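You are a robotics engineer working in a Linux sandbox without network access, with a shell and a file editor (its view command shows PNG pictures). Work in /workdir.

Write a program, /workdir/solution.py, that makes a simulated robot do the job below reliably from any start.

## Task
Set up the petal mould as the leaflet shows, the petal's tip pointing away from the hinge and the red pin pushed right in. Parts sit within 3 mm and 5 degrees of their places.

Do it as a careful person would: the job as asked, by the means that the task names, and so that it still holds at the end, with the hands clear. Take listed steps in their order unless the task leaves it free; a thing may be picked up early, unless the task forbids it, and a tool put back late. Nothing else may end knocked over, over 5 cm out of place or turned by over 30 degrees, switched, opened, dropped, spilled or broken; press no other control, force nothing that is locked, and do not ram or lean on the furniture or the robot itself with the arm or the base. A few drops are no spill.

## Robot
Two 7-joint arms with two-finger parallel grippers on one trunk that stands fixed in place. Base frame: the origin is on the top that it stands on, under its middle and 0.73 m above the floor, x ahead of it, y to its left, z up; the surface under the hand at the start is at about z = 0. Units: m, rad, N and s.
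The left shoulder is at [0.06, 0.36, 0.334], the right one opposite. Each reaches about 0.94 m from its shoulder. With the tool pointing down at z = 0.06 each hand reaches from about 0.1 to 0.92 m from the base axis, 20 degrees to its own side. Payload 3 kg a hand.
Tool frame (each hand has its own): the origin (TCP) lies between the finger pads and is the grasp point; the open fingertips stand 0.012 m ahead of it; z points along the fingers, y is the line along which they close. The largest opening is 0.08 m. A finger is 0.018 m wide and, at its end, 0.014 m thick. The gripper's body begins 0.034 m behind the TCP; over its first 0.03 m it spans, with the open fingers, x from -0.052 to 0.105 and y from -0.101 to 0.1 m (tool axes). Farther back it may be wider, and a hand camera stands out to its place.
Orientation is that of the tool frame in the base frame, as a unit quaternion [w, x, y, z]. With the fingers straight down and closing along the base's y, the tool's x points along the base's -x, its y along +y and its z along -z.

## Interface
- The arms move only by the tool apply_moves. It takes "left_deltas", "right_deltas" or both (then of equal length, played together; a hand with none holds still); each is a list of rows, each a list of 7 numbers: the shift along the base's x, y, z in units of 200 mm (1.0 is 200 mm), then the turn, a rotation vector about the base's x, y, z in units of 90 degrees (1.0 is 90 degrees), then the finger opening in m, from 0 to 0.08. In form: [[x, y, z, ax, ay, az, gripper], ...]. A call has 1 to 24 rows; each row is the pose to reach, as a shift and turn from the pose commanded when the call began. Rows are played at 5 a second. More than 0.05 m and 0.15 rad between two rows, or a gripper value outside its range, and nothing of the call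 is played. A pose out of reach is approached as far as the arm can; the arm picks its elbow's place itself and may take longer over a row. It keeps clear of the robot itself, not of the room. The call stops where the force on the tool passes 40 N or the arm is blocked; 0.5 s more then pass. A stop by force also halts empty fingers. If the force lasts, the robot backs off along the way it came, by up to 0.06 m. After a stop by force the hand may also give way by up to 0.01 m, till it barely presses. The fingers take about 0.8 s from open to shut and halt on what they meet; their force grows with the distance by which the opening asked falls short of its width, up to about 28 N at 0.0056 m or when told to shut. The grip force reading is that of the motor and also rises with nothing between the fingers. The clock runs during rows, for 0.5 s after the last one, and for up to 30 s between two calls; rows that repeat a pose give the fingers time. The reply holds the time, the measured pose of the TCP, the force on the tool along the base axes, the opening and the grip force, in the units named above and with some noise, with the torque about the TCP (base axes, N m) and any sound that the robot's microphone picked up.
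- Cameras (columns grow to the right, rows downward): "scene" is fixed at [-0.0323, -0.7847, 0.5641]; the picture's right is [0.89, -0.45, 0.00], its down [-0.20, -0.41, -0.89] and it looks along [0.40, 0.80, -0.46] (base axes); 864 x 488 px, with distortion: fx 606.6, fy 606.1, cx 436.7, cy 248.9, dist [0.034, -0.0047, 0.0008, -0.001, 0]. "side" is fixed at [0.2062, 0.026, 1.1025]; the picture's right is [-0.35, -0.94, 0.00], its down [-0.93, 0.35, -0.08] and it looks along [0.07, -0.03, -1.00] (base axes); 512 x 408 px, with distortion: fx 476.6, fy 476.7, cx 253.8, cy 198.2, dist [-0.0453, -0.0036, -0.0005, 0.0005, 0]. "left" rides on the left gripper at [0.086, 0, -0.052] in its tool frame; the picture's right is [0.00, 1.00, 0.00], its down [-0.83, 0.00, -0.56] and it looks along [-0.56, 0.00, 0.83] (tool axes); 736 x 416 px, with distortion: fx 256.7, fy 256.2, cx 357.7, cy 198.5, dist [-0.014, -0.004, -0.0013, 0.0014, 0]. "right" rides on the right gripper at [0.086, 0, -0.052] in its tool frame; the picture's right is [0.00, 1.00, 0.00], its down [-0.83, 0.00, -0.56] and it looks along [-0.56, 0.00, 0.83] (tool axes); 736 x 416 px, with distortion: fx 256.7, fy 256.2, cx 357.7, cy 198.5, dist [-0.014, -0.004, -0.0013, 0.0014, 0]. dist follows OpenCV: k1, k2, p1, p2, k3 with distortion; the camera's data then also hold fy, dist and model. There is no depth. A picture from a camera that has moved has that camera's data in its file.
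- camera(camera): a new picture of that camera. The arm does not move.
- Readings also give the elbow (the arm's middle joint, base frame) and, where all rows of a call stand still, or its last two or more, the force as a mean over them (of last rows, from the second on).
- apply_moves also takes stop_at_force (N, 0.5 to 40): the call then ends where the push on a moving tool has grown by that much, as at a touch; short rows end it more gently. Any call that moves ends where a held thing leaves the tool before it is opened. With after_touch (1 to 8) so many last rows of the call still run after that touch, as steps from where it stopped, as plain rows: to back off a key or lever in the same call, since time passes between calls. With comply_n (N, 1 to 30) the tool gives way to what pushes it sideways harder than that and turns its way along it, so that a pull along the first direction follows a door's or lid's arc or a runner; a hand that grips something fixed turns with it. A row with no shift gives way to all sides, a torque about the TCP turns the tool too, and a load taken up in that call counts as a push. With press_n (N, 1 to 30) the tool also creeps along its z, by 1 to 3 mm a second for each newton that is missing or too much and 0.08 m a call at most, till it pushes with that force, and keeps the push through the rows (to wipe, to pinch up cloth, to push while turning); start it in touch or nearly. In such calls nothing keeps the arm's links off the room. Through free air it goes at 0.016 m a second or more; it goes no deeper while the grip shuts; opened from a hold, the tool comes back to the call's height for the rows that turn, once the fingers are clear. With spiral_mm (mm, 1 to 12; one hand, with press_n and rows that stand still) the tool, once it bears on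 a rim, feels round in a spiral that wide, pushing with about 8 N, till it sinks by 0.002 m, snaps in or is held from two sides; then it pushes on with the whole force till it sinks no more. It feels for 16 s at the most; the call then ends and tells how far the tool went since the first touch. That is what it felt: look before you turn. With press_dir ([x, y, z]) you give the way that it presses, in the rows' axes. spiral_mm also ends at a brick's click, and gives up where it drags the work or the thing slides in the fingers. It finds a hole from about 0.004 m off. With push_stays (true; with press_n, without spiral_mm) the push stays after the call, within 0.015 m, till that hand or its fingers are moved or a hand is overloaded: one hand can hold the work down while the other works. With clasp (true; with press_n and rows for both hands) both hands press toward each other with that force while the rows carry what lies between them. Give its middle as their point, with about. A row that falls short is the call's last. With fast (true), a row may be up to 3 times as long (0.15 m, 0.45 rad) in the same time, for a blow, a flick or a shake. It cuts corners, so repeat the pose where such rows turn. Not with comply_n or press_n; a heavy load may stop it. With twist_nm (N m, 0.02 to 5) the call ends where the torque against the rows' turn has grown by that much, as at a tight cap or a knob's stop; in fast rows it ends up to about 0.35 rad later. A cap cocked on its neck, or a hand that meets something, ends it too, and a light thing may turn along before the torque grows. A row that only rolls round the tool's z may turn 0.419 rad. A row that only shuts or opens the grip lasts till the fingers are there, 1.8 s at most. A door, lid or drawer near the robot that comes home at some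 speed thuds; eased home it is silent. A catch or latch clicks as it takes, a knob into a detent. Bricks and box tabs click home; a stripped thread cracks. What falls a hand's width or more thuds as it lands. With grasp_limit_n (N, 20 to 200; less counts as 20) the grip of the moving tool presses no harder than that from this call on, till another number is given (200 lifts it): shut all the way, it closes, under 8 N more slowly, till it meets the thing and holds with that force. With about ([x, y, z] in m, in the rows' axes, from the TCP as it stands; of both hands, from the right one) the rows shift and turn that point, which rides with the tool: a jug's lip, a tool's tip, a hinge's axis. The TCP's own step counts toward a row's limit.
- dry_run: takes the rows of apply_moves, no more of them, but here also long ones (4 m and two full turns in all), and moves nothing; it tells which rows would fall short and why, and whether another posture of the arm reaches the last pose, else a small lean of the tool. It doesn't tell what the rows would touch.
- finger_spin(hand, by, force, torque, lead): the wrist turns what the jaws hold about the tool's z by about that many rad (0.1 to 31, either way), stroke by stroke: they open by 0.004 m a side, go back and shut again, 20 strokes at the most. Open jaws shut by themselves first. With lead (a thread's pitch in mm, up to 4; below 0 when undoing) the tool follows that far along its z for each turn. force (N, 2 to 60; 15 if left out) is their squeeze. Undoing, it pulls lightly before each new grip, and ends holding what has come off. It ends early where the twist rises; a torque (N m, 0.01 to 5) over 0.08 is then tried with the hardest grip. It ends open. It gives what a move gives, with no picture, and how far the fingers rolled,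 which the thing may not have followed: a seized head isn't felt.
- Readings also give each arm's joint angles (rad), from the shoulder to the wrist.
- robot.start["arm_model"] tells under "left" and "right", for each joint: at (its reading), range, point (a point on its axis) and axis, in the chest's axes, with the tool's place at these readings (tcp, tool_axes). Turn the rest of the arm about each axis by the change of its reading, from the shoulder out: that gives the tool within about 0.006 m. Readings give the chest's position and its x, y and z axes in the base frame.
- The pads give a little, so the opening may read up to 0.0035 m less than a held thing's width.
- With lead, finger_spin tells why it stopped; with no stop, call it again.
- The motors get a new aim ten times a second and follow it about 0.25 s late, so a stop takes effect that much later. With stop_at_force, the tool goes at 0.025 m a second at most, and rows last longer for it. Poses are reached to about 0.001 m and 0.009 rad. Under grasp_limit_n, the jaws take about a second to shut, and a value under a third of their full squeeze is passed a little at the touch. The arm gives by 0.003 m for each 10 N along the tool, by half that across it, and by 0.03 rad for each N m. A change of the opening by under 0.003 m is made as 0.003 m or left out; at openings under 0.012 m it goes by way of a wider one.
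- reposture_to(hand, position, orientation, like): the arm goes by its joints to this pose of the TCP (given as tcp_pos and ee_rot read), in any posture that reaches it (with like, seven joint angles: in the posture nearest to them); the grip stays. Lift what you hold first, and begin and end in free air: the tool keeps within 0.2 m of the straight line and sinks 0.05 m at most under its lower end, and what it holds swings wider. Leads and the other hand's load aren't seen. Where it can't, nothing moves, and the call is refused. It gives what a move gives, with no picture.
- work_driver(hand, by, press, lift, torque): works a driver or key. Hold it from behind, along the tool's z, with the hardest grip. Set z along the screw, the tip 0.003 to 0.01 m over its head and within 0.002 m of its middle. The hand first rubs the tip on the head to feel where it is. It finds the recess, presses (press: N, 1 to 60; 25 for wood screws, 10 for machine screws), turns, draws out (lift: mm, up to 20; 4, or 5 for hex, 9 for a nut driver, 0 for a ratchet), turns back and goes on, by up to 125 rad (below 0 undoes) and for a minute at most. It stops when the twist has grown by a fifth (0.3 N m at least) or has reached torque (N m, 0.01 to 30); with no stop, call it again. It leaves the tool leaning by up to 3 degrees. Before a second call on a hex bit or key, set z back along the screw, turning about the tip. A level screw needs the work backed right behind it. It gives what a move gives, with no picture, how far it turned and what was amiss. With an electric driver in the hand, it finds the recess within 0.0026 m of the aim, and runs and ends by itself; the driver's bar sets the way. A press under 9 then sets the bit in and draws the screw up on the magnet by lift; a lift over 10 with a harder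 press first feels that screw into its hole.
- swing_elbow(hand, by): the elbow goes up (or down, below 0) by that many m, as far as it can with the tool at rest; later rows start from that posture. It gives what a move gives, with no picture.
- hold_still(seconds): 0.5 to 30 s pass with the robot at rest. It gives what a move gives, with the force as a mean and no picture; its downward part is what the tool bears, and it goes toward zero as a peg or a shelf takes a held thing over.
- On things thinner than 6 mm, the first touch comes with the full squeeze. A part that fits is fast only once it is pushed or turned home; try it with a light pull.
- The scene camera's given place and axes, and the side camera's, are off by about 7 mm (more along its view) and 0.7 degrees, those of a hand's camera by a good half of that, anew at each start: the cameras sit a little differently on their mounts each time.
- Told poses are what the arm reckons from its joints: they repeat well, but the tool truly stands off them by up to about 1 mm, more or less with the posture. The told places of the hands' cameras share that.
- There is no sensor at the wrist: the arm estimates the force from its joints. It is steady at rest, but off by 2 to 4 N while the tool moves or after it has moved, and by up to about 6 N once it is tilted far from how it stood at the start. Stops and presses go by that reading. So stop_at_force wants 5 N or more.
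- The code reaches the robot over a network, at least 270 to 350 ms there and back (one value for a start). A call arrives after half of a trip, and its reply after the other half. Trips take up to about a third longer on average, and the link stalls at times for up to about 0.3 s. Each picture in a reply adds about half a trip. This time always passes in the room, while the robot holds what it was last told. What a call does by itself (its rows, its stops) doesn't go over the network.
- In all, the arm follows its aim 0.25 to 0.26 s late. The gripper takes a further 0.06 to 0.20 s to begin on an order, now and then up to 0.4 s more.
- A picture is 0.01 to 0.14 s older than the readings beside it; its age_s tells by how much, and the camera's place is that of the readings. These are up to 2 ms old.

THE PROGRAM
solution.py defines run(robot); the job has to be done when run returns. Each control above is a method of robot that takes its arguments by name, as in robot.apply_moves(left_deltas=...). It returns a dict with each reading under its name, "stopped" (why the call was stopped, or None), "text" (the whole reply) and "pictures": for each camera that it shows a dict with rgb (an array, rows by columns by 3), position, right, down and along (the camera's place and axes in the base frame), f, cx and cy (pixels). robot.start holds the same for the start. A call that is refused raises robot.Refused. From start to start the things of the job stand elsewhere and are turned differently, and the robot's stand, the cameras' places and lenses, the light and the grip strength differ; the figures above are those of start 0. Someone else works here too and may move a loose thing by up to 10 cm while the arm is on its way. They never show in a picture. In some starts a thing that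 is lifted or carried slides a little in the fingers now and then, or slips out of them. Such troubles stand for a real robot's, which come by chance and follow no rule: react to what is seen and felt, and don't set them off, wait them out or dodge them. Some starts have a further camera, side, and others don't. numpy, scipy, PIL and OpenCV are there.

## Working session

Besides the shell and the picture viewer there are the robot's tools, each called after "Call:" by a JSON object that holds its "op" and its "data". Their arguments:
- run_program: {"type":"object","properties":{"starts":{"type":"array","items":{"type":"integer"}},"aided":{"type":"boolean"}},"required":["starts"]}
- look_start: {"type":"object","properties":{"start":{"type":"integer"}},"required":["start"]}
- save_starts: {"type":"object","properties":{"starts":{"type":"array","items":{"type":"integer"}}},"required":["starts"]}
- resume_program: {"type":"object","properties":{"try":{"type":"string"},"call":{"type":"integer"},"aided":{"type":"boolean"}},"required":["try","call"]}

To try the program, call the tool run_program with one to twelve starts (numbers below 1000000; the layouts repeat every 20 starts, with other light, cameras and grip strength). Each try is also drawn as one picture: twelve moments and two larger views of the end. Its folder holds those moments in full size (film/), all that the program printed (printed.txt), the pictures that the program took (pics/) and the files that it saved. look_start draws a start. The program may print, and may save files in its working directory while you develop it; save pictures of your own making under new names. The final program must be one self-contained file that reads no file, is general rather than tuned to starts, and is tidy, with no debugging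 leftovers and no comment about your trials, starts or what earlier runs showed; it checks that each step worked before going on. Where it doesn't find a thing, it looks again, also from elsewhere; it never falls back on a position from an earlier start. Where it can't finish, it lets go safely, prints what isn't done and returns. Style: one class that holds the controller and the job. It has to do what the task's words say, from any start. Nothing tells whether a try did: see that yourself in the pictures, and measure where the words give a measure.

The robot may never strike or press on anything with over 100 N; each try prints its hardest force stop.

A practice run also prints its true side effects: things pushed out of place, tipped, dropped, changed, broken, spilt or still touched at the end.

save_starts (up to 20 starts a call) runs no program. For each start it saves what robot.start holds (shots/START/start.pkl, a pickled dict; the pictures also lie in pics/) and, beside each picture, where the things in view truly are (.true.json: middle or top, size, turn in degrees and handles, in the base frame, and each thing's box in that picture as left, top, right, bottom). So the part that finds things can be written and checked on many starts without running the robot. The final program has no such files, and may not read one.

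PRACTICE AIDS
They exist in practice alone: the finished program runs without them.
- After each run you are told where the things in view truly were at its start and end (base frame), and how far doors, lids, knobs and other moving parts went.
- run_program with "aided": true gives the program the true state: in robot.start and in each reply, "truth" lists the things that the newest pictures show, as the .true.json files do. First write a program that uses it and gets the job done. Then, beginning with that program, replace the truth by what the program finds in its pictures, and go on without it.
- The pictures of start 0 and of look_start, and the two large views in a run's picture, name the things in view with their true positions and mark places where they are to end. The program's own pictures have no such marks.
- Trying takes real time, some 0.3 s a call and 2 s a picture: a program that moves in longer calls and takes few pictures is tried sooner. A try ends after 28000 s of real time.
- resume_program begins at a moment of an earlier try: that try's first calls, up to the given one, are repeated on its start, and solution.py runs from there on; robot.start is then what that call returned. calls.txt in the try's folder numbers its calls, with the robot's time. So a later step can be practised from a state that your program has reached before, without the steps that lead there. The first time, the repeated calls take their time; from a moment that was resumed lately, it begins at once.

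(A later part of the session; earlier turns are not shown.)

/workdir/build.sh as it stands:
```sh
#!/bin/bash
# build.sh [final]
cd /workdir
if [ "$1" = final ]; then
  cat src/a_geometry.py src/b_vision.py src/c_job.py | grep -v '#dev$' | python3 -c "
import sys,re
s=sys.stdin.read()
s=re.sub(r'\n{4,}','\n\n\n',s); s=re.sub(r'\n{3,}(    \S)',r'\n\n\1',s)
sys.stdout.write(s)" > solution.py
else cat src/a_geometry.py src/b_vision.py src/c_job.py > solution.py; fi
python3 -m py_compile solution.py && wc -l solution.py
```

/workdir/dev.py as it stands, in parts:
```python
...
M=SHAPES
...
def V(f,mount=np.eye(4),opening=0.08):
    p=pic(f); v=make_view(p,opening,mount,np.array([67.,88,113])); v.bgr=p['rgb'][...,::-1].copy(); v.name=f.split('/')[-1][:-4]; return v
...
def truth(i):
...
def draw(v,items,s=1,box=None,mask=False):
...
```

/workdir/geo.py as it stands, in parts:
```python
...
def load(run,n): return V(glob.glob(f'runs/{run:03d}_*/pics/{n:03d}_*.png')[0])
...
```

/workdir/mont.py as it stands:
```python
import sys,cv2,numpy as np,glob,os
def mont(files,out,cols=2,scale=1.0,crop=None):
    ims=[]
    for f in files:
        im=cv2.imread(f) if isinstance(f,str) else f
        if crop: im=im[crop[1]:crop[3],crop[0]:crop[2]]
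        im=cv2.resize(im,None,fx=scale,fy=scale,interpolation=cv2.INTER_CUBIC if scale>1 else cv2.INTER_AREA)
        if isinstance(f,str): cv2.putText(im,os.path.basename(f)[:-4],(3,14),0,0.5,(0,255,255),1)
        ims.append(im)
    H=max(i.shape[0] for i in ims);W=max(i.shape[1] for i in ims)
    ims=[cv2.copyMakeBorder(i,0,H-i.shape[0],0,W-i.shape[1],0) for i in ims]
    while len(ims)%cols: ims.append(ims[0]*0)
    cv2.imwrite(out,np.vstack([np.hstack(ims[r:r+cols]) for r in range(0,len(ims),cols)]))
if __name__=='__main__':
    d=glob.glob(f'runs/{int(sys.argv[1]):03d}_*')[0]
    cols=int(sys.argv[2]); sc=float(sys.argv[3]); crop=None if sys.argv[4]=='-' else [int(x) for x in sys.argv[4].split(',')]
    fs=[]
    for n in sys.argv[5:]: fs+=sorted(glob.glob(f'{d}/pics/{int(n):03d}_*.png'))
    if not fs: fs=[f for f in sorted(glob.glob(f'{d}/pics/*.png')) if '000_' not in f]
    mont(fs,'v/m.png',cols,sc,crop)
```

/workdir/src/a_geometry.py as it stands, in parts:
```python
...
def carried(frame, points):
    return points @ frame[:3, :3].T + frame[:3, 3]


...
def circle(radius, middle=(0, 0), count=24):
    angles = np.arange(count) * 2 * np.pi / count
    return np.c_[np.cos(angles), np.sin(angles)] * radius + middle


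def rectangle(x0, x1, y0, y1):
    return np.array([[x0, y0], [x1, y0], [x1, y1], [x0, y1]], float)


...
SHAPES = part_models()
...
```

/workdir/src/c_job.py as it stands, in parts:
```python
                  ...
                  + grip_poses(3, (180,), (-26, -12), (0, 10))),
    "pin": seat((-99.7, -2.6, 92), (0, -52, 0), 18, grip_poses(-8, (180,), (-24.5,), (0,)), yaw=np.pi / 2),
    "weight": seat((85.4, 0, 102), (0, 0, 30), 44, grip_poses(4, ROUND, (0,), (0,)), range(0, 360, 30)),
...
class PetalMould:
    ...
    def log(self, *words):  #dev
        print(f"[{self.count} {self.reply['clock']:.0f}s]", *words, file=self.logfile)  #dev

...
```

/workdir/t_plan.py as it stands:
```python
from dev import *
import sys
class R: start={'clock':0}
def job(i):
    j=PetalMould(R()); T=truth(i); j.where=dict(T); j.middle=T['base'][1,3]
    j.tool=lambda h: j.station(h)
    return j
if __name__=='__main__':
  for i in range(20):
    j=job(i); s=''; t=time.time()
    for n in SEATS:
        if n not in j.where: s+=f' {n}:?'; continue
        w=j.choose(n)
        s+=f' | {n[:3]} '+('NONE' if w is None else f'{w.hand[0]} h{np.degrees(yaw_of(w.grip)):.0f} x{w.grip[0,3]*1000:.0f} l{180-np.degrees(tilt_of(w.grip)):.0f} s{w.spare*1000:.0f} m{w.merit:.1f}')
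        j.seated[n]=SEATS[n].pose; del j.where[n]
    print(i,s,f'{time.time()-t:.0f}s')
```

```bash
cd /workdir && sed -i 's/(180,), (-24.5,), (0,))/(180,), (-26.7,), (0,))/' src/c_job.py && cat > t_lay.py <<'EOF'
from t_plan import *
ims=[]
for i in range(20):
    T=truth(i); im=np.full((260,480,3),255,np.uint8)
    P=lambda p:np.c_[240-(p[:,1]-T['base'][1,3])*450,(0.74-p[:,0])*450].astype(np.int32)
    for n,f in T.items():
        pts=P(carried(f,SHAPES[n].sparse)); cv2.polylines(im,[cv2.convexHull(pts)],True,(0,0,0))
        if n in('deckle','plunger','lever'): cv2.circle(im,tuple(int(a) for a in P(carried(f,np.array([[0.045 if n!='lever' else 0.093,0,0]])))[0]),3,(0,0,255),-1)
    cv2.putText(im,str(i),(3,20),0,0.7,(255,0,0),2); cv2.rectangle(im,(0,0),(479,259),(200,200,200)); ims.append(im)
mont(ims,'v/m.png',4,0.85)
EOF
python3 t_lay.py; wc -l src/*
```

```text
  269 src/a_geometry.py
  313 src/b_vision.py
  432 src/c_job.py
 1014 total
```

View /workdir/v/m.png

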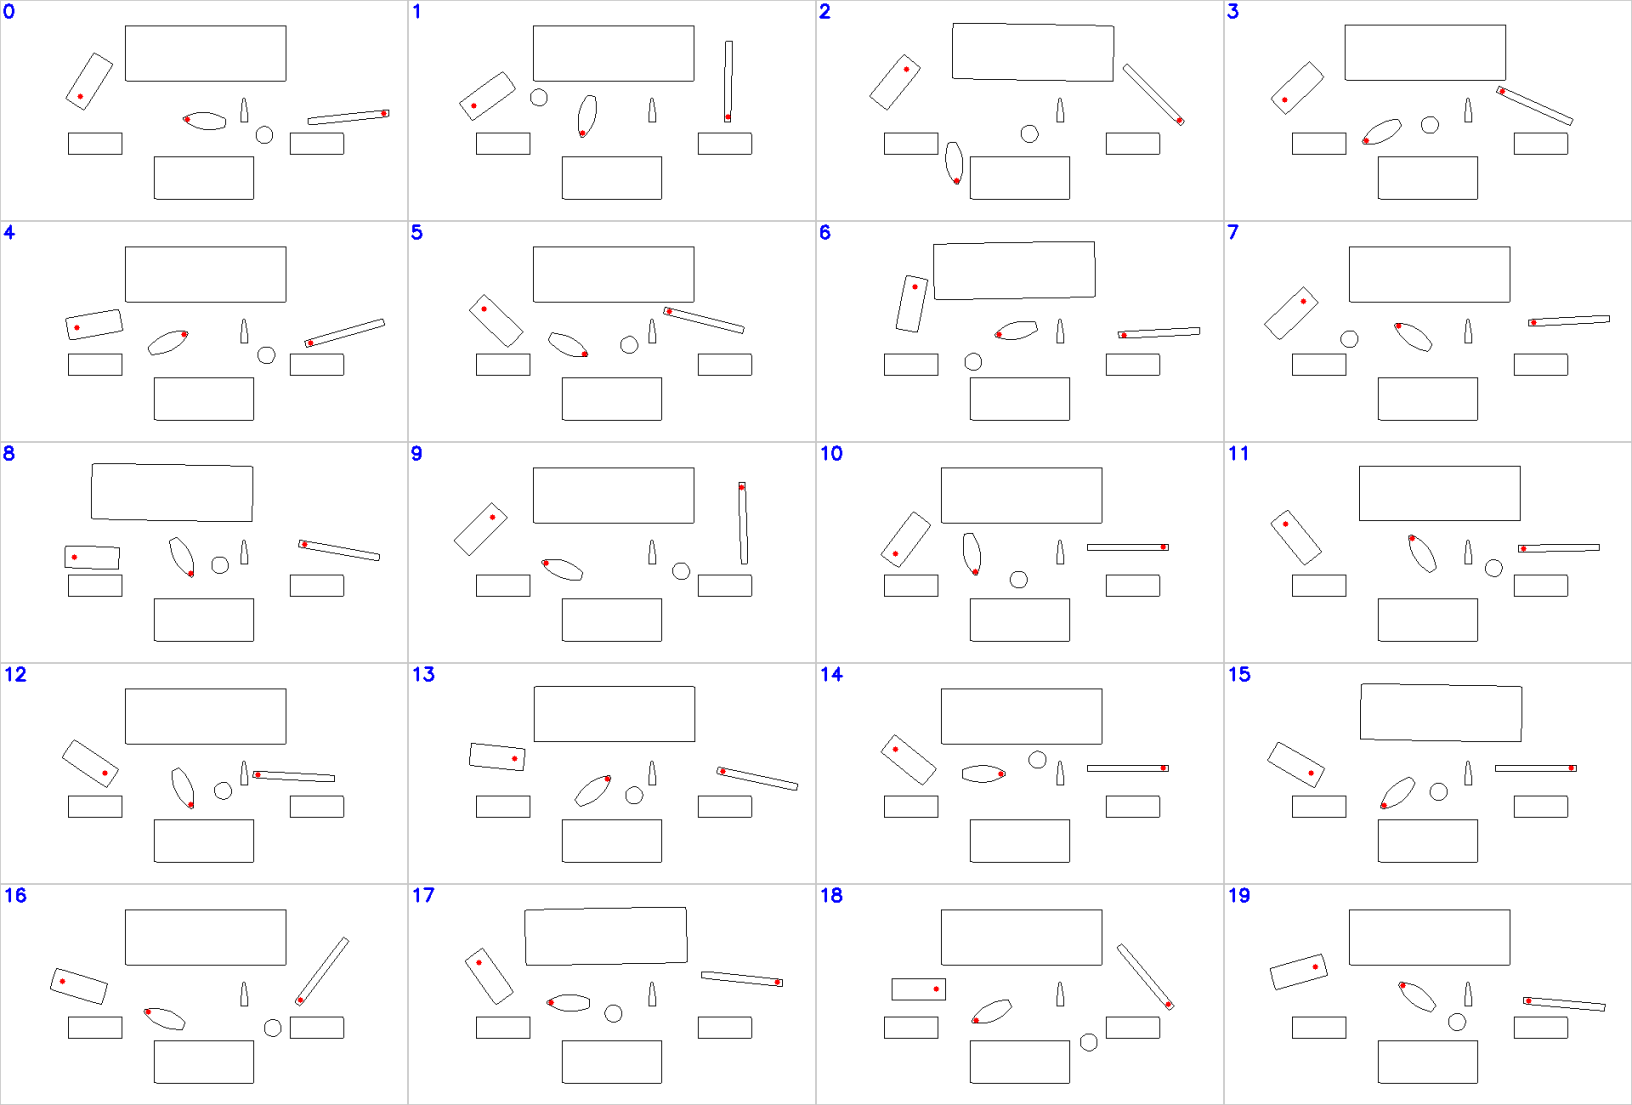

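```bash
cd /workdir && ./build.sh
```

```text
1014 solution.py
```

Call:
{"op": "run_program", "data": {"starts": [7]}}

```text
start 7: the program ran to its end; ended at 354 s after 146 calls; force stops 0; side effects: mould deckle is still touched; picture: runs/006_start7/film.png
truly, at the start (base frame, m): drain grid middle [0.365, 0.32, 0.023], turned -90.0 degrees; wire sieve plate middle [0.365, -0.26, 0.022], turned -90.0 degrees; petal deckle middle [0.498, 0.392, 0.019], turned -46.0 degrees; petal plunger middle [0.439, 0.075, 0.033], turned 55.0 degrees; press lever middle [0.479, -0.334, 0.03], turned 93.0 degrees; hinge pin middle [0.452, -0.07, 0.027], turned -90.0 degrees; iron weight middle [0.431, 0.24, 0.022], turned -94.0 degrees; petal mould leaflet middle [0.625, 0.03, 0.133], turned -90.0 degrees; blue craft board middle [0.35, 0.03, 0.014], turned -90.0 degrees
truly, at the end (base frame, m): drain grid middle [0.274, 0.031, 0.033], turned -90.0 degrees; wire sieve plate middle [0.275, 0.03, 0.04], turned -90.0 degrees; petal deckle middle [0.275, 0.03, 0.084], turned -91.0 degrees; petal plunger middle [0.439, 0.075, 0.033], turned 55.0 degrees; press lever middle [0.479, -0.334, 0.03], turned 93.0 degrees; hinge pin middle [0.452, -0.07, 0.027], turned -90.0 degrees; iron weight middle [0.431, 0.24, 0.022], turned -94.0 degrees; mould base middle [0.275, 0.035, 0.063], turned -90.0 degrees; blue craft board middle [0.35, 0.03, 0.014], turned -90.0 degrees; petal mould leaflet middle [0.625, 0.03, 0.133], turned -90.0 degrees
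Not done: the deckle could not be put in
```

```bash
cd /workdir && cat > ov.py <<'EOF'
"""ov.py RUN cols scale crop|- n n n : overlays of fitted models on the run's pictures"""
from dev import *
import sys,pickle
d=glob.glob(f'runs/{int(sys.argv[1]):03d}_*')[0] if sys.argv[1].isdigit() else glob.glob(f'runs/{sys.argv[1]}')[0]
cols=int(sys.argv[2]); sc=float(sys.argv[3]); box=None if sys.argv[4]=='-' else [int(x) for x in sys.argv[4].split(',')]
S=pickle.load(open(d+'/shots.pkl','rb'))
ims=[]
for a in sys.argv[5:]:
    n=int(a.rstrip('r')); f=glob.glob(f'{d}/pics/{n+1:03d}_*.png')[0]
    ss=[s for s in S if s[0]==n]
    v=V(f,opening=ss[0][2] if ss else 0.08); items={}
    for s in ss: v.camera=s[1]; items.update(dict(s[3]))
    v.name=str(n)
    ims.append(draw(v,[] if a.endswith('r') else [(M[k],T) for k,T in items.items()],sc,box))
mont(ims,'v/m.png',cols)
EOF
cut -c1-210 runs/006_start7/log.txt | awk '!/spot/ || /grid|deckle/' | sed -n 1,200p | grep -v "^\[[0-9]* [0-9]*s\] travel" | head -175 | tail -140
```

```text
[32 110s]   move left 4 [364.0, 292.9, 52.3, -121.9, -122.1, -10.6] err [-0.1, 0.2, -0.7, 0.0, 0.0, 0.0] F [-1.0, 1.4, 0.0] w 0.0273 q7 -0.569 q3 0.243 stopped in row 4 (left hand): the held thing left the tool
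[32 110s] clock: 109.8 | left_tcp_pos: [0.364, 0.2929, 0.0523] | left_ee_rot: [-0.062, 0.704, 0.705, 0.061] | left_force: [-1.0, 1.4, 0.0] | left_ft_torque: [-0.02, -0.14, -0.15] | left_gripper_width: 0.0273 | 
[33 112s]   move left 1 [364.0, 293.0, 52.1, -121.9, -122.1, -10.6] err [0.0, 0.1, -0.2, 0.0, 0.0, 0.0] F [-1.0, 1.4, 0.0] w 0.0717 q7 -0.569 q3 0.243  
[34 114s]   move left 5 [363.8, 293.3, 102.5, -121.9, -122.1, -10.6] err [-0.2, 0.3, 0.4, 0.0, 0.0, 0.0] F [-2.3, 1.8, 0.8] w 0.0717 q7 -0.979 q3 0.325  
[35 115s]   move left 1 [363.8, 293.3, 102.4, -121.9, -122.1, -10.6] err [0.0, 0.0, -0.1, 0.0, 0.0, 0.0] F [-2.3, 1.8, 0.8] w 0.0795 q7 -0.979 q3 0.325  
[36 119s]   move left 17 [379.8, 340.6, 280.0, -0.0, -165.2, -0.2] err [-0.2, -0.4, 0.0, 0.1, -0.2, -0.0] F [0.3, 0.0, -0.5] w 0.0795 q7 -0.07 q3 0.279  
[38 119s] spot grid 37 [363.6, 319.6, 15.5, -2.1, 0.2, 89.7] rank 0.90 e 0.90 c 1.00 s 1.00
[38 119s] spot deckle 37 [496.6, 391.6, 8.6, -0.0, 0.0, -45.8] rank 0.80 e 0.80 c 1.00 s 1.00
[38 119s] way grid left [-26.0, 0.0, 14.3, 179.3, 0.0, 15.7] [0.0, 0.0, 0.0, 0.0, 0.0, 180.0] 0.016 2.97
[39 138s]   move left 17 [363.8, 319.6, 105.1, -122.2, -121.7, -11.2] err [0.2, -0.0, 0.4, 0.4, -0.1, -0.1] F [-1.8, 0.8, 0.4] w 0.0795 q7 -1.033 q3 0.264  
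[40 138s] spot grid 40 [363.1, 319.9, 17.7, 0.2, -0.2, 89.7] rank 0.93 e 0.93 c 1.00 s 1.00
[41 141s]   move left 1 [363.8, 319.6, 105.1, -122.1, -121.7, -11.3] err [0.0, 0.0, 0.0, 0.0, -0.0, 0.1] F [-1.7, 0.8, 0.4] w 0.0717 q7 -1.033 q3 0.264  
[42 143s]   move left 5 [363.3, 294.2, 66.0, -122.2, -121.7, -10.2] err [0.3, 0.4, -0.8, -0.4, 0.3, 0.1] F [-1.0, 0.6, -0.5] w 0.0717 q7 -0.707 q3 0.302  
[43 145s]   move left 4 [363.1, 294.3, 67.0, -121.9, -121.7, -11.2] err [0.1, 0.5, 0.2, 0.2, -0.1, 0.3] F [-0.8, 0.5, 1.1] w 0.0717 q7 -0.681 q3 0.298  
[44 146s]   move left 4 [362.9, 293.1, 67.2, -122.5, -121.1, -11.4] err [-0.1, -0.7, 0.4, 0.3, -0.1, -0.3] F [-1.0, 0.4, -0.6] w 0.0717 q7 -0.682 q3 0.3  
[45 149s]   move left 5 [362.4, 294.2, 32.1, -122.8, -121.6, -10.9] err [-0.6, 0.4, 0.3, -0.3, -0.2, -0.2] F [-1.0, 1.3, 0.4] w 0.0717 q7 -0.394 q3 0.182  
[46 149s] check 46 [-0.5, -0.0, 0.2, -0.0, 0.1, -0.1] rank 0.84 e 0.85 c 1.00 s 0.96
[47 151s]   move left 4 [362.8, 293.2, 31.9, -122.0, -121.9, -10.2] err [-0.1, -0.2, -0.2, -0.3, 0.4, 0.4] F [-0.6, 0.1, -0.3] w 0.0717 q7 -0.419 q3 0.195  
[48 153s]   move left 4 [363.6, 293.2, 31.9, -122.4, -121.4, -11.1] err [0.7, -0.2, -0.2, 0.1, 0.0, -0.1] F [-1.7, 1.6, -0.1] w 0.0717 q7 -0.4 q3 0.188  
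[49 155s]   move left 1 [363.6, 293.2, 31.9, -122.4, -121.4, -11.1] err [0.0, 0.0, 0.0, 0.0, 0.0, 0.0] F [-1.6, 1.6, -0.1] w 0.0552 q7 -0.4 q3 0.188  
[50 156s]   move left 4 [363.6, 293.6, 51.9, -122.4, -121.4, -11.1] err [0.0, 0.4, 0.0, 0.0, 0.0, 0.0] F [-1.5, 1.0, 1.5] w 0.0315 q7 -0.562 q3 0.255 stopped in row 4 (left hand): the held thing left the tool; 
[50 156s] clock: 156.3 | left_tcp_pos: [0.3636, 0.2936, 0.0519] | left_ee_rot: [-0.063, 0.707, 0.701, 0.064] | left_force: [-1.5, 1.0, 1.5] | left_ft_torque: [-0.01, -0.08, -0.26] | left_gripper_width: 0.0315 |
[51 158s]   move left 1 [363.6, 293.6, 51.8, -122.4, -121.4, -11.1] err [0.0, 0.0, -0.1, 0.0, 0.0, 0.0] F [-1.5, 0.9, 1.5] w 0.072 q7 -0.56 q3 0.255  
[52 160s]   move left 5 [363.7, 293.6, 101.8, -122.4, -121.4, -11.1] err [0.1, 0.0, 0.0, 0.0, 0.0, 0.0] F [-1.7, 1.4, -1.6] w 0.072 q7 -0.977 q3 0.337  
[53 161s]   move left 1 [363.8, 293.5, 101.7, -122.4, -121.4, -11.1] err [0.1, -0.1, -0.1, 0.0, 0.0, 0.0] F [-1.7, 1.4, -1.6] w 0.0801 q7 -0.976 q3 0.337  
[54 166s]   move left 17 [379.6, 341.0, 280.3, -0.0, -165.1, 0.2] err [-0.4, -0.0, 0.3, -0.1, -0.1, 0.0] F [1.3, 0.6, 0.4] w 0.0801 q7 -0.073 q3 0.283  
[56 166s] spot grid 55 [362.8, 319.8, 15.7, -1.5, 0.6, 89.1] rank 0.90 e 0.90 c 1.00 s 1.00
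[56 166s] spot deckle 55 [496.9, 391.6, 8.4, -0.0, 0.0, -45.9] rank 0.81 e 0.81 c 1.00 s 1.00
[56 166s] way grid left [-26.0, 0.0, 14.3, 179.3, 0.0, 15.7] [0.0, 0.0, 0.0, 0.0, 0.0, 180.0] 0.016 2.97
[57 184s]   move left 17 [363.1, 319.6, 104.5, -123.2, -121.0, -11.1] err [0.3, -0.2, -0.4, 0.1, -0.2, -0.3] F [-1.8, -0.1, 1.0] w 0.0801 q7 -1.052 q3 0.265  
[58 184s] spot grid 58 [362.4, 320.0, 18.0, 0.2, -0.2, 89.1] rank 0.94 e 0.94 c 1.00 s 1.00
[59 187s]   move left 1 [363.0, 319.7, 104.5, -123.0, -121.1, -10.9] err [-0.1, 0.1, 0.0, -0.1, 0.1, 0.2] F [-1.8, -0.1, 1.0] w 0.072 q7 -1.051 q3 0.265  
[60 189s]   move left 5 [361.7, 294.4, 67.3, -123.0, -121.1, -10.9] err [-0.3, 0.5, 0.2, -0.2, -0.0, -0.0] F [-1.1, 1.0, 0.4] w 0.072 q7 -0.7 q3 0.309  
[61 190s]   move left 4 [361.9, 293.4, 67.1, -123.0, -121.1, -10.9] err [-0.1, -0.5, -0.0, -0.2, -0.0, -0.0] F [-0.5, 0.5, 0.9] w 0.072 q7 -0.698 q3 0.311  
[62 192s]   move left 4 [361.9, 293.4, 67.1, -122.8, -120.7, -11.4] err [-0.1, -0.5, -0.0, 0.4, 0.0, -0.1] F [-0.9, 1.4, 1.5] w 0.072 q7 -0.688 q3 0.311  
[63 195s]   move left 5 [362.3, 294.6, 32.6, -122.9, -121.0, -10.9] err [0.3, 0.7, 0.5, -0.0, 0.1, -0.0] F [0.5, 0.2, 0.4] w 0.072 q7 -0.407 q3 0.197  
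[64 195s] check 64 [-0.5, -0.2, 0.2, 0.0, 0.1, -0.1] rank 0.85 e 0.86 c 1.00 s 0.96
[65 197s]   move left 4 [362.5, 294.0, 32.7, -122.9, -121.0, -10.9] err [0.4, 0.5, 0.4, 0.0, 0.1, 0.1] F [-0.1, 0.2, 0.2] w 0.072 q7 -0.405 q3 0.199  
[66 198s]   move left 4 [362.0, 293.2, 31.4, -122.9, -121.0, -10.9] err [-0.1, -0.3, -0.9, 0.0, 0.1, 0.1] F [-0.7, 0.1, 0.1] w 0.072 q7 -0.394 q3 0.195  
[67 200s]   move left 1 [361.9, 293.1, 31.3, -122.9, -121.0, -10.9] err [-0.1, -0.1, -0.1, 0.0, 0.0, 0.0] F [-0.6, 0.0, 0.1] w 0.0552 q7 -0.393 q3 0.195  
[68 202s]   move left 4 [362.2, 292.9, 51.6, -122.8, -121.1, -10.9] err [0.3, -0.2, 0.3, 0.0, -0.0, 0.1] F [0.5, 0.9, -1.0] w 0.0552 q7 -0.557 q3 0.264  
[69 204s]   move left 7 [361.4, 292.5, 156.1, -123.0, -121.1, -10.9] err [-0.8, -0.4, -0.5, -0.1, -0.1, -0.1] F [-0.1, 0.6, -0.1] w 0.0552 q7 -1.201 q3 0.323  
[70 208s]   move left 13 [275.3, 4.3, 157.6, -121.8, -122.3, -11.1] err [0.6, 0.4, 1.0, 0.1, -0.4, 0.2] F [-0.8, 1.0, -1.8] w 0.0552 q7 -0.415 q3 0.759  
[71 210s]   move left 6 [274.7, 3.9, 86.8, -122.2, -122.0, -10.2] err [0.0, -0.0, -0.6, -0.3, 0.0, -0.1] F [-0.3, 0.9, 0.0] w 0.0552 q7 -0.187 q3 0.66  
[72 210s] held 72 slid [0.9, -0.3, -0.7, 0.0, -0.1, 0.5] rank 0.84 e 0.87 c 1.00 s 0.89
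[72 210s] base 72 [274.0, 35.4, 9.3, -0.0, 0.0, -90.1] e 0.92 c 0.70 s 0.10
[72 210s] off [0.4, 0.2, 13.8, 0.1, 0.3, -0.4]
[73 212s]   move left 4 [273.8, 3.0, 72.1, -121.4, -122.1, -10.6] err [-0.3, -0.2, 0.3, 0.1, 0.3, -0.0] F [0.4, 0.6, 1.4] w 0.0552 q7 -0.131 q3 0.623  
[74 214s]   move left 4 [274.6, 3.3, 71.9, -121.5, -122.3, -11.2] err [0.5, 0.1, 0.1, 0.2, -0.2, 0.0] F [-0.4, 1.0, 1.7] w 0.0552 q7 -0.119 q3 0.616  
[75 216s]   move left 4 [273.6, 3.2, 71.8, -121.4, -122.0, -10.5] err [-0.5, -0.0, 0.0, 0.2, 0.3, -0.0] F [-0.8, 0.9, 1.0] w 0.0552 q7 -0.131 q3 0.621  
[76 216s] held 76 slid [-0.0, 0.0, 0.0, -0.0, 0.0, -0.0] rank 0.84 e 0.86 c 1.00 s 0.89
[76 216s] base 76 [274.3, 35.5, 9.0, -0.0, 0.0, -90.0] e 0.91 c 1.00 s 0.13
[76 216s] off [-0.4, 1.7, -0.4, 0.2, -0.1, -0.1]
[77 218s]   move left 4 [274.5, 3.1, 71.0, -121.5, -122.7, -10.6] err [0.1, -0.3, -0.4, -0.2, -0.1, 0.1] F [-1.3, -0.2, 0.1] w 0.0552 q7 -0.119 q3 0.614  
[78 219s]   move left 4 [274.4, 4.1, 71.7, -121.3, -122.4, -11.1] err [-0.0, 0.7, 0.3, 0.3, -0.1, 0.0] F [0.6, 0.2, -0.8] w 0.0552 q7 -0.122 q3 0.616  
[79 221s]   move left 4 [274.2, 3.0, 71.4, -121.6, -122.8, -10.6] err [-0.2, -0.4, 0.0, -0.3, -0.2, 0.1] F [-0.7, -0.2, 0.1] w 0.0552 q7 -0.119 q3 0.614  
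[80 221s] held 80 slid [-0.0, -0.0, -0.0, -0.0, 0.0, -0.0] rank 0.83 e 0.86 c 1.00 s 0.89
[80 221s] base 80 [274.3, 35.4, 8.9, -0.0, 0.0, -90.0] e 0.95 c 1.00 s 0.12
[80 221s] off [-0.6, 1.0, -1.0, -0.2, 0.3, 0.0]
[81 223s]   move left 4 [274.3, 3.0, 71.2, -121.4, -122.2, -10.4] err [-0.1, -0.3, -0.2, 0.0, 0.3, -0.1] F [-0.2, 0.5, 0.1] w 0.0552 q7 -0.133 q3 0.62  
[82 225s]   move left 4 [274.2, 3.0, 71.1, -121.4, -122.4, -11.1] err [-0.2, -0.3, -0.3, 0.2, -0.2, -0.0] F [-0.2, 0.8, 0.6] w 0.0552 q7 -0.119 q3 0.614  
[83 227s]   move left 4 [274.7, 3.9, 71.5, -121.4, -122.4, -11.1] err [0.3, 0.6, 0.1, 0.2, -0.2, -0.0] F [-1.7, 1.4, -0.8] w 0.0552 q7 -0.12 q3 0.614  
[84 227s] held 84 slid [0.0, 0.0, 0.0, 0.0, -0.0, -0.0] rank 0.83 e 0.85 c 1.00 s 0.89
[84 227s] base 84 [274.4, 35.1, 9.0, 0.0, 0.0, -90.0] e 0.97 c 1.00 s 0.12
[84 227s] off [0.5, 0.5, -0.8, -0.1, -0.1, 0.0]
[85 229s]   move left 4 [275.1, 2.9, 71.1, -121.6, -122.5, -9.9] err [0.6, -0.0, -0.3, -0.5, 0.3, -0.1] F [0.2, 1.7, -1.2] w 0.0552 q7 -0.134 q3 0.62  
[86 231s]   move left 4 [274.2, 2.8, 72.0, -121.4, -122.4, -10.9] err [-0.3, -0.1, 0.6, 0.1, -0.1, -0.0] F [0.7, 1.9, -0.3] w 0.0552 q7 -0.12 q3 0.616  
[87 232s]   move left 4 [274.1, 2.8, 71.1, -121.4, -122.4, -10.9] err [-0.4, -0.1, -0.3, 0.1, -0.1, -0.0] F [-0.4, 1.1, 0.4] w 0.0552 q7 -0.119 q3 0.614  
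[88 235s]   move left 4 [274.8, 2.6, 41.5, -121.4, -122.4, -10.9] err [0.3, -0.3, 1.6, 0.1, -0.1, -0.0] F [0.7, 1.5, 2.1] w 0.0552 q7 -0.035 q3 0.532 stopped in row 4 (left hand): the force on the tool changed 
[88 235s] clock: 234.7 | left_tcp_pos: [0.2748, 0.0026, 0.0415] | left_ee_rot: [-0.063, 0.701, 0.707, 0.063] | left_force: [0.7, 1.5, 2.1] | left_ft_torque: [-0.12, 0.15, -0.05] | left_gripper_width: 0.0552 | l
[88 235s] short [0.3 0.3 0.1]
[89 235s] held 89 slid [-0.0, 0.0, -0.0, 0.1, -0.0, -0.0] rank 0.83 e 0.86 c 1.00 s 0.89
[89 235s] base 89 [274.4, 34.4, 8.7, 0.0, 0.0, -90.0] e 0.93 c 0.87 s 0.15
[90 237s]   move left 1 [274.8, 2.7, 41.4, -121.4, -122.4, -10.9] err [0.0, 0.1, -0.1, 0.0, 0.0, 0.0] F [0.5, 1.6, 1.5] w 0.0663 q7 -0.035 q3 0.532  
[91 239s]   move left 5 [274.5, 2.9, 81.0, -121.4, -122.4, -10.9] err [-0.3, 0.2, -0.4, 0.0, 0.0, 0.0] F [-0.3, 1.2, -0.5] w 0.0663 q7 -0.152 q3 0.639  
[92 240s]   move left 1 [274.6, 2.9, 81.0, -121.4, -122.4, -10.9] err [0.1, 0.0, 0.0, 0.0, 0.0, 0.0] F [-0.2, 1.3, -0.5] w 0.0801 q7 -0.152 q3 0.639  
[93 242s]   move left 5 [274.0, 29.2, 127.8, -121.4, -122.4, -10.9] err [-0.4, -0.2, -0.2, 0.2, -0.0, -0.0] F [0.0, 2.0, 0.8] w 0.0801 q7 -0.391 q3 0.742  
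[94 242s] base 94 [274.1, 34.7, 8.6, 0.1, 0.0, -90.0] e 0.83 c 1.00 s 0.72
[94 242s] placed grid 94 [0.4, 0.4, -0.7, -0.1, -0.3, 0.0] rank 0.90 e 0.90 c 1.00 s 1.00
[95 247s]   move left 17 [380.3, 341.4, 280.3, -0.2, -164.9, 0.3] err [0.3, 0.4, 0.3, -0.2, 0.1, -0.1] F [-1.1, -0.5, 0.7] w 0.0801 q7 -0.068 q3 0.262  
[97 247s] spot deckle 96 [497.0, 391.7, 8.3, -0.0, 0.1, -45.9] rank 0.82 e 0.82 c 1.00 s 1.00
[97 247s] way sieve right [0.0, 0.0, 12.8, 0.0, 180.0, 0.0] [0.0, 0.0, 0.0, 0.0, 0.0, 180.0] 0.016 4.0
[98 264s]   move right 17 [364.7, -260.5, 108.3, 121.7, -122.1, 11.1] err [0.1, 0.0, 0.2, -0.3, -0.1, -0.1] F [-2.0, -1.0, 0.9] w 0.0801 q7 -0.841 q3 -0.059  
[100 266s]   move right 1 [364.7, -260.5, 108.3, 121.7, -122.1, 11.1] err [0.0, 0.0, 0.0, 0.0, 0.0, 0.0] F [-2.1, -0.9, 0.8] w 0.072 q7 -0.841 q3 -0.059  
[101 268s]   move right 5 [365.4, -260.9, 66.8, -127.2, 127.0, 0.4] err [0.5, -0.3, -0.1, 0.3, -0.0, 0.1] F [-1.1, 0.0, 0.3] w 0.072 q7 -1.309 q3 -0.04  
[102 270s]   move right 4 [364.6, -259.9, 66.8, 127.4, -127.0, 0.2] err [-0.3, 0.7, -0.1, -0.2, -0.0, 0.2] F [-1.8, -0.3, 0.4] w 0.072 q7 -1.257 q3 -0.066  
[103 272s]   move right 4 [364.7, -261.0, 66.9, -126.8, 127.5, 0.4] err [-0.2, -0.4, -0.0, 0.3, -0.0, -0.3] F [-1.7, 0.3, 0.1] w 0.072 q7 -1.299 q3 -0.042  
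[104 274s]   move right 5 [364.8, -260.8, 31.6, 127.3, -126.9, 0.2] err [-0.1, -0.2, -0.3, -0.3, 0.1, 0.2] F [-0.1, 1.2, -0.4] w 0.072 q7 -1.319 q3 -0.012  
[105 274s] check 105 [0.4, 0.3, 0.0, -0.1, -0.1, -0.0] rank 0.86 e 0.95 c 0.95 s 0.84
[106 276s]   move right 4 [364.5, -260.1, 32.5, -127.4, 127.0, 0.4] err [-0.0, 0.1, 0.5, 0.1, 0.2, 0.2] F [-0.2, 0.4, -0.6] w 0.072 q7 -1.328 q3 0.024  
[107 278s]   move right 4 [364.9, -260.0, 31.6, -126.5, 127.4, 0.0] err [0.4, 0.2, -0.4, 0.2, -0.2, -0.4] F [-0.6, 0.5, -0.1] w 0.072 q7 -1.321 q3 0.024  
[108 280s]   move right 1 [364.9, -259.8, 31.9, -126.6, 127.5, -0.5] err [0.0, 0.2, 0.3, -0.3, -0.2, -0.0] F [-0.9, -0.2, 0.3] w 0.0552 q7 -1.314 q3 -0.007  
[109 282s]   move right 4 [363.7, -260.2, 52.3, -126.8, 127.5, -0.5] err [-1.2, -0.4, 0.4, -0.1, 0.1, 0.1] F [-0.9, -0.3, -0.7] w 0.0552 q7 -1.295 q3 -0.068  
[110 283s]   move right 4 [364.0, -260.0, 66.5, -126.7, 127.6, -0.5] err [0.3, 0.2, -0.8, 0.0, 0.0, -0.1] F [-1.1, -0.1, -1.9] w 0.0552 q7 -1.26 q3 -0.112  
[111 287s]   move right 13 [274.7, 29.9, 85.9, -127.0, 127.0, -0.2] err [-0.1, -0.1, -0.1, 0.3, -0.1, 0.4] F [-0.4, -0.6, 0.2] w 0.0552 q7 -0.422 q3 0.15  
[112 287s] held 112 slid [-0.6, -0.4, 0.1, 0.0, 0.4, 0.2] rank 0.85 e 0.96 c 0.94 s 0.76
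[112 287s] base 112 [274.4, 34.8, 9.1, -0.0, 0.1, -89.9] e 0.70 c 0.70 s 0.16
[112 287s] off [-0.2, 0.2, 14.3, -0.1, -0.0, 0.1]
[113 289s]   move right 4 [275.1, 29.7, 72.2, 126.7, -127.8, -0.4] err [0.6, 0.1, 0.3, -0.1, 0.5, -0.4] F [-0.9, 0.0, 0.0] w 0.0552 q7 -0.415 q3 0.147  
[114 291s]   move right 4 [274.9, 29.7, 72.0, -126.9, 126.7, -0.4] err [0.4, 0.1, 0.1, 0.0, -0.4, 0.2] F [-0.9, -0.4, 0.1] w 0.0552 q7 -0.403 q3 0.133  
[115 292s]   move right 4 [273.8, 29.6, 71.8, -127.3, 126.9, 0.2] err [-0.7, 0.0, -0.1, -0.0, 0.2, 0.3] F [-1.3, -0.3, -0.2] w 0.0552 q7 -0.417 q3 0.145  
[116 292s] held 116 slid [-0.0, -0.0, 0.1, -0.0, -0.1, 0.0] rank 0.84 e 0.96 c 0.94 s 0.76
[116 292s] base 116 [275.0, 34.8, 9.4, -0.0, 0.0, -90.1] e 0.81 c 0.70 s 0.28
[116 292s] off [-0.4, 1.3, -0.5, 0.2, -0.1, 0.4]
[117 295s]   move right 4 [274.9, 29.4, 72.3, -126.3, 127.2, -0.4] err [-0.1, -0.2, -0.1, 0.2, -0.3, -0.2] F [-0.7, -0.2, -0.5] w 0.0552 q7 -0.396 q3 0.134  
[118 296s]   move right 4 [275.0, 29.5, 73.0, -126.8, 127.5, 0.2] err [-0.0, -0.1, 0.6, 0.1, 0.2, -0.1] F [-1.0, -0.3, -1.2] w 0.0552 q7 -0.414 q3 0.145  
[119 298s]   move right 4 [275.0, 29.5, 71.9, -126.8, 127.5, 0.2] err [-0.0, -0.1, -0.5, 0.1, 0.2, -0.1] F [-1.2, -0.3, -0.6] w 0.0552 q7 -0.412 q3 0.145  
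[120 298s] held 120 slid [0.0, -0.0, 0.0, -0.0, 0.0, -0.0] rank 0.86 e 0.97 c 0.95 s 0.76
[120 298s] base 120 [274.8, 34.7, 9.4, -0.0, 0.0, -90.1] e 0.82 c 0.70 s 0.26
[120 298s] off [-0.4, 0.3, -0.3, 0.3, -0.1, -0.1]
[121 301s]   move right 4 [275.4, 29.8, 49.7, -126.4, 127.5, -0.7] err [0.6, 0.3, 0.9, -0.2, -0.3, -0.2] F [-1.0, 0.2, 0.6] w 0.0552 q7 -0.365 q3 0.106  
[121 301s] short [-0.3  0.7 -0.6]
[122 301s] held 122 slid [-0.0, -0.0, -0.0, -0.1, -0.1, 0.0] rank 0.68 e 0.82 c 0.89 s 0.76
[122 301s] base 122 [274.8, 34.8, 9.3, -0.0, 0.0, -90.0] e 0.66 c 0.84 s 0.25
[123 302s]   move right 1 [275.4, 29.5, 48.8, -126.4, 127.5, -0.7] err [0.0, -0.3, -0.9, 0.0, 0.0, 0.0] F [-0.9, 0.3, -0.4] w 0.066 q7 -0.365 q3 0.106  
[124 304s]   move right 5 [275.0, 29.6, 89.0, -126.4, 127.5, -0.7] err [-0.4, 0.1, 0.2, 0.0, 0.0, 0.0] F [-0.6, 0.6, 1.0] w 0.066 q7 -0.407 q3 0.157  
[125 306s]   move right 1 [275.0, 29.6, 88.8, -126.4, 127.5, -0.7] err [0.0, 0.0, -0.2, 0.0, 0.0, 0.0] F [-0.7, 0.5, 1.0] w 0.0801 q7 -0.407 q3 0.157  
[126 308s]   move right 5 [274.8, 29.9, 135.2, 121.5, -122.7, 10.6] err [0.0, 0.1, 0.1, 0.1, -0.0, -0.1] F [-1.7, -1.2, 0.3] w 0.0801 q7 -0.356 q3 0.162  
[127 308s] base 127 [274.9, 34.6, 9.6, -0.0, 0.0, -90.0] e 0.90 c 1.00 s 0.65
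[127 308s] placed sieve 127 [-0.3, -0.1, -0.2, -0.1, 0.1, -0.2] rank 0.92 e 0.92 c 1.00 s 1.00
[128 312s]   move right 17 [380.3, -279.1, 279.9, 0.7, -164.9, -0.2] err [0.3, -0.1, -0.1, 0.2, 0.1, 0.4] F [-2.2, -0.5, 0.7] w 0.0801 q7 0.271 q3 -0.227  
[130 312s] spot deckle 129 [497.1, 391.7, 8.2, -0.0, 0.1, -45.9] rank 0.81 e 0.81 c 1.00 s 1.00
[130 312s] way deckle left [26.0, 0.0, 17.5, -0.0, -170.0, -0.0] [0.0, 0.0, 0.0, 0.0, 0.0, 0.0] 0.016 3.46
[131 326s]   move left 10 [497.5, 391.7, 100.2, -66.4, -157.4, -6.0] err [0.4, 0.0, -0.4, 0.1, -0.2, 0.1] F [-0.4, 0.6, 1.0] w 0.0801 q7 -0.581 q3 0.201  
[132 326s] spot deckle 132 [497.3, 391.9, 8.8, 0.0, 0.0, -45.9] rank 0.80 e 0.80 c 1.00 s 1.00
[133 329s]   move left 1 [497.3, 391.7, 100.3, -66.4, -157.4, -6.2] err [-0.2, 0.0, 0.1, 0.1, -0.0, -0.0] F [-0.3, 0.6, 1.0] w 0.072 q7 -0.581 q3 0.201  
[134 331s]   move left 5 [515.3, 373.2, 61.6, -66.4, -157.4, -6.0] err [-0.1, -0.0, 0.3, 0.0, -0.2, 0.1] F [-0.4, 2.4, 0.4] w 0.072 q7 -0.483 q3 0.178  
[135 333s]   move left 4 [515.7, 373.0, 61.6, -67.1, -156.8, -5.6] err [0.3, -0.2, 0.3, -0.1, 0.2, -0.4] F [-0.2, 1.8, -0.2] w 0.072 q7 -0.497 q3 0.183  
[136 334s]   move left 4 [515.6, 373.0, 61.6, -66.3, -156.9, -5.6] err [0.2, -0.2, 0.3, -0.0, 0.3, 0.1] F [-0.3, 1.4, 1.0] w 0.072 q7 -0.492 q3 0.182  
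[137 337s]   move left 5 [514.9, 373.6, 25.5, -66.4, -157.4, -6.0] err [-0.5, 0.4, -0.8, 0.0, -0.2, 0.1] F [0.2, 1.3, 0.3] w 0.072 q7 -0.433 q3 0.134  
[138 337s] check 138 [0.6, 0.2, -0.1, 0.8, -0.3, 0.1] rank 0.46 e 0.71 c 0.71 s 0.70
[139 339s]   move left 4 [515.9, 372.6, 26.6, -66.5, -157.8, -6.4] err [0.1, -0.3, 0.3, -0.2, 0.1, 0.0] F [-0.4, 0.6, 0.1] w 0.072 q7 -0.426 q3 0.131  
[140 341s]   move left 4 [515.8, 372.6, 26.6, -66.5, -158.3, -6.7] err [0.0, -0.3, 0.3, -0.2, -0.5, 0.1] F [-1.2, -0.3, 0.3] w 0.072 q7 -0.417 q3 0.126  
[141 343s]   move left 1 [515.9, 372.7, 26.5, -66.7, -158.2, -7.1] err [0.1, 0.1, -0.1, 0.2, -0.1, -0.2] F [-1.4, -0.3, 0.4] w 0.0558 q7 -0.414 q3 0.124  
[142 344s]   move left 4 [515.7, 372.7, 46.6, -66.7, -158.2, -7.1] err [-0.2, 0.0, 0.1, 0.0, 0.0, 0.0] F [-0.9, 1.3, -0.1] w 0.0558 q7 -0.445 q3 0.148  
[143 347s]   move left 7 [515.8, 373.5, 151.1, -66.7, -158.2, -7.1] err [0.1, 0.8, -0.5, 0.0, 0.0, 0.0] F [-1.2, 1.0, -0.4] w 0.0558 q7 -0.609 q3 0.23  
[144 351s]   move left 17 [274.3, 3.1, 151.5, -121.7, -122.4, -10.7] err [-0.1, -0.6, -0.1, 0.4, 0.3, 0.4] F [-0.5, 0.5, 0.0] w 0.0558 q7 -0.4 q3 0.733  
[145 353s]   move left 5 [274.7, 3.8, 91.4, -122.6, -122.1, -10.2] err [0.3, 0.1, 0.2, -0.2, 0.2, -0.2] F [-0.9, 1.7, -0.6] w 0.0558 q7 -0.19 q3 0.696  
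[146 353s] held 146 slid [-0.0, -0.3, -0.8, -0.3, 0.0, 0.4] rank 0.54 e 0.72 c 0.85 s 0.59
[146 353s] base 146 [274.4, 35.0, 8.6, -0.0, 0.1, -90.0] e 0.00 c 0.00 s 0.00
```

```bash
cd /workdir && python3 ov.py 6 2 1 - 46 72 112 127 138 146; cut -c1-230 runs/006_start7/log.txt | sed -n 1,75p | grep -v "move" ; grep -A3 "^\[31 " runs/006_start7/log.txt | cut -c1-250;  grep -m1 "left the tool" runs/006_start7/log.txt
```

```text
[6 11s] spot base 5 [275.1, 31.0, 8.8, 0.1, 0.1, -89.6] rank 0.83 e 0.87 c 1.00 s 0.83
[6 11s] spot leaflet 6 [531.3, 51.2, 0.0, 0.0, 0.0, 0.1] rank 0.81 e 0.97 c 1.00 s 0.48
[6 11s] spot plunger 5 [441.0, 68.8, 5.8, -1.5, -0.9, 54.8] rank 0.94 e 0.95 c 1.00 s 0.96
[6 11s] spot pin 6 [457.7, -55.0, 16.0, 0.0, 0.0, 0.9] rank 0.74 e 0.75 c 1.00 s 0.98
[6 11s] spot sieve 6 [361.9, -260.0, 27.5, 0.9, -1.6, 90.5] rank 0.92 e 0.92 c 1.00 s 1.00
[6 11s] spot grid 5 [363.6, 316.6, 17.0, -1.9, 0.3, 90.2] rank 0.90 e 0.90 c 1.00 s 1.00
[6 11s] spot weight 5 [430.0, 237.0, 9.0, -0.0, -0.0, -0.4] rank 0.95 e 0.95 c 1.00 s 1.00
[6 11s] spot lever 6 [476.9, -333.3, 15.7, -1.5, -1.3, 93.0] rank 0.96 e 0.96 c 1.00 s 0.99
[6 11s] spot deckle 5 [496.3, 389.7, 8.9, 0.0, 0.0, -45.5] rank 0.84 e 0.84 c 1.00 s 1.00
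[6 11s] travel left 0.28 2
[6 11s] travel right 0.28 2
[7 11s] spot base 7 [275.1, 31.0, 8.6, 0.1, 0.1, -89.6] rank 0.83 e 0.87 c 1.00 s 0.83
[7 11s] travel left 0.17 2
[9 44s] travel left 0.17 2
[11 49s] calibrated left [3.5, 1.4, 1.9, 0.1, -0.2, 0.3] [274.3, 34.7, 8.6, 0.1, 0.1, -90.0] 0.87
[11 49s] travel left 0.17 2
[13 54s] spot base 13 [270.2, 46.4, 9.4, -0.0, 0.0, -89.6] rank 0.59 e 0.64 c 1.00 s 0.72
[13 54s] travel right 0.17 2
[15 60s] travel right 0.17 2
[17 65s] calibrated right [1.0, -0.7, 8.7, -0.1, -0.3, 0.2] [274.9, 34.8, 9.4, -0.0, 0.0, -90.0] 0.87
[17 65s] travel right 0.17 2
[20 71s] spot base 20 [274.9, 35.3, 9.1, -0.0, 0.0, -90.0] rank 0.81 e 0.89 c 1.00 s 0.71
[20 71s] spot leaflet 19 [528.2, 28.8, 0.0, -0.0, 0.0, -0.0] rank 0.80 e 0.97 c 1.00 s 0.47
[20 71s] spot plunger 19 [440.1, 71.7, 4.8, -1.4, -0.6, 54.3] rank 0.94 e 0.95 c 1.00 s 0.96
[20 71s] spot pin 20 [452.8, -68.2, 25.9, -0.2, 3.1, 4.7] rank 0.75 e 0.76 c 1.00 s 0.97
[20 71s] spot sieve 20 [364.6, -260.6, 20.2, -1.0, -1.2, 90.0] rank 0.97 e 0.97 c 1.00 s 1.00
[20 71s] spot grid 19 [364.4, 319.5, 15.6, -2.0, -0.2, 90.2] rank 0.90 e 0.90 c 1.00 s 1.00
[20 71s] spot weight 19 [429.7, 240.1, 9.0, -0.0, -0.0, -1.4] rank 0.94 e 0.94 c 1.00 s 1.00
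[20 71s] spot lever 20 [478.7, -334.4, 9.7, -1.6, -1.8, 93.0] rank 0.95 e 0.95 c 1.00 s 0.99
[20 71s] spot deckle 19 [496.4, 391.8, 8.8, -0.0, 0.0, -45.9] rank 0.80 e 0.80 c 1.00 s 1.00
[20 71s] way grid left [-26.0, 0.0, 14.3, 179.3, 0.0, 15.7] [0.0, 0.0, 0.0, 0.0, 0.0, 180.0] 0.016 2.97
[20 71s] travel left 0.105 2
[22 91s] spot grid 22 [364.5, 319.4, 17.8, 0.1, -0.3, 90.0] rank 0.94 e 0.94 c 1.00 s 1.00
[28 102s] check 28 [-0.2, 0.2, 0.4, 0.1, 0.1, -0.0] rank 0.85 e 0.86 c 1.00 s 0.96
[32 110s] clock: 109.8 | left_tcp_pos: [0.364, 0.2929, 0.0523] | left_ee_rot: [-0.062, 0.704, 0.705, 0.061] | left_force: [-1.0, 1.4, 0.0] | left_ft_torque: [-0.02, -0.14, -0.15] | left_gripper_width: 0.0273 | left_grip_force: 0.1
[35 115s] travel left 0.102 2
[38 119s] spot base 38 [274.9, 35.3, 9.2, -0.0, 0.1, -90.0] rank 0.82 e 0.90 c 1.00 s 0.71
[38 119s] spot leaflet 37 [528.3, 28.6, 0.1, -0.0, 0.0, -0.0] rank 0.80 e 0.97 c 1.00 s 0.47
[38 119s] spot plunger 37 [440.1, 71.3, 4.8, -1.4, -0.7, 54.5] rank 0.94 e 0.95 c 1.00 s 0.96
[38 119s] spot pin 38 [452.6, -70.0, 26.9, 0.1, 3.1, 1.8] rank 0.77 e 0.77 c 1.00 s 0.98
[38 119s] spot sieve 38 [364.6, -260.5, 20.3, -1.0, -1.2, 90.0] rank 0.97 e 0.97 c 1.00 s 1.00
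[38 119s] spot grid 37 [363.6, 319.6, 15.5, -2.1, 0.2, 89.7] rank 0.90 e 0.90 c 1.00 s 1.00
[38 119s] spot weight 37 [430.0, 239.8, 8.9, 0.0, -0.0, -2.5] rank 0.94 e 0.94 c 1.00 s 1.00
[38 119s] spot lever 38 [478.7, -334.4, 9.6, -1.6, -1.8, 92.9] rank 0.95 e 0.95 c 1.00 s 0.99
[38 119s] spot deckle 37 [496.6, 391.6, 8.6, -0.0, 0.0, -45.8] rank 0.80 e 0.80 c 1.00 s 1.00
[38 119s] way grid left [-26.0, 0.0, 14.3, 179.3, 0.0, 15.7] [0.0, 0.0, 0.0, 0.0, 0.0, 180.0] 0.016 2.97
[38 119s] travel left 0.105 2
[40 138s] spot grid 40 [363.1, 319.9, 17.7, 0.2, -0.2, 89.7] rank 0.93 e 0.93 c 1.00 s 1.00
[31 108s]   move left 1 [364.1, 292.7, 33.0, -121.9, -122.1, -10.6] err [0.0, -0.1, 0.0, 0.0, 0.0, 0.0] F [-0.5, 1.5, 0.3] w 0.0552 q7 -0.417 q3 0.176  
[32 110s]   move left 4 [364.0, 292.9, 52.3, -121.9, -122.1, -10.6] err [-0.1, 0.2, -0.7, 0.0, 0.0, 0.0] F [-1.0, 1.4, 0.0] w 0.0273 q7 -0.569 q3 0.243 stopped in row 4 (left hand): the held thing left the tool; the commanded pose is now the measured
[32 110s] clock: 109.8 | left_tcp_pos: [0.364, 0.2929, 0.0523] | left_ee_rot: [-0.062, 0.704, 0.705, 0.061] | left_force: [-1.0, 1.4, 0.0] | left_ft_torque: [-0.02, -0.14, -0.15] | left_gripper_width: 0.0273 | left_grip_force: 0.1 | left_joint angles
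[33 112s]   move left 1 [364.0, 293.0, 52.1, -121.9, -122.1, -10.6] err [0.0, 0.1, -0.2, 0.0, 0.0, 0.0] F [-1.0, 1.4, 0.0] w 0.0717 q7 -0.569 q3 0.243  
[32 110s]   move left 4 [364.0, 292.9, 52.3, -121.9, -122.1, -10.6] err [-0.1, 0.2, -0.7, 0.0, 0.0, 0.0] F [-1.0, 1.4, 0.0] w 0.0273 q7 -0.569 q3 0.243 stopped in row 4 (left hand): the held thing left the tool; the commanded pose is now the measured one Traceback (most recent call last):
  File "/workdir/ov.py", line 9, in <module>
    n=int(a.rstrip('r')); f=glob.glob(f'{d}/pics/{n+1:03d}_*.png')[0]
                            ~~~~~~~~~~~~~~~~~~~~~~~~~~~~~~~~~~~~~~^^^
IndexError: list index out of range
```

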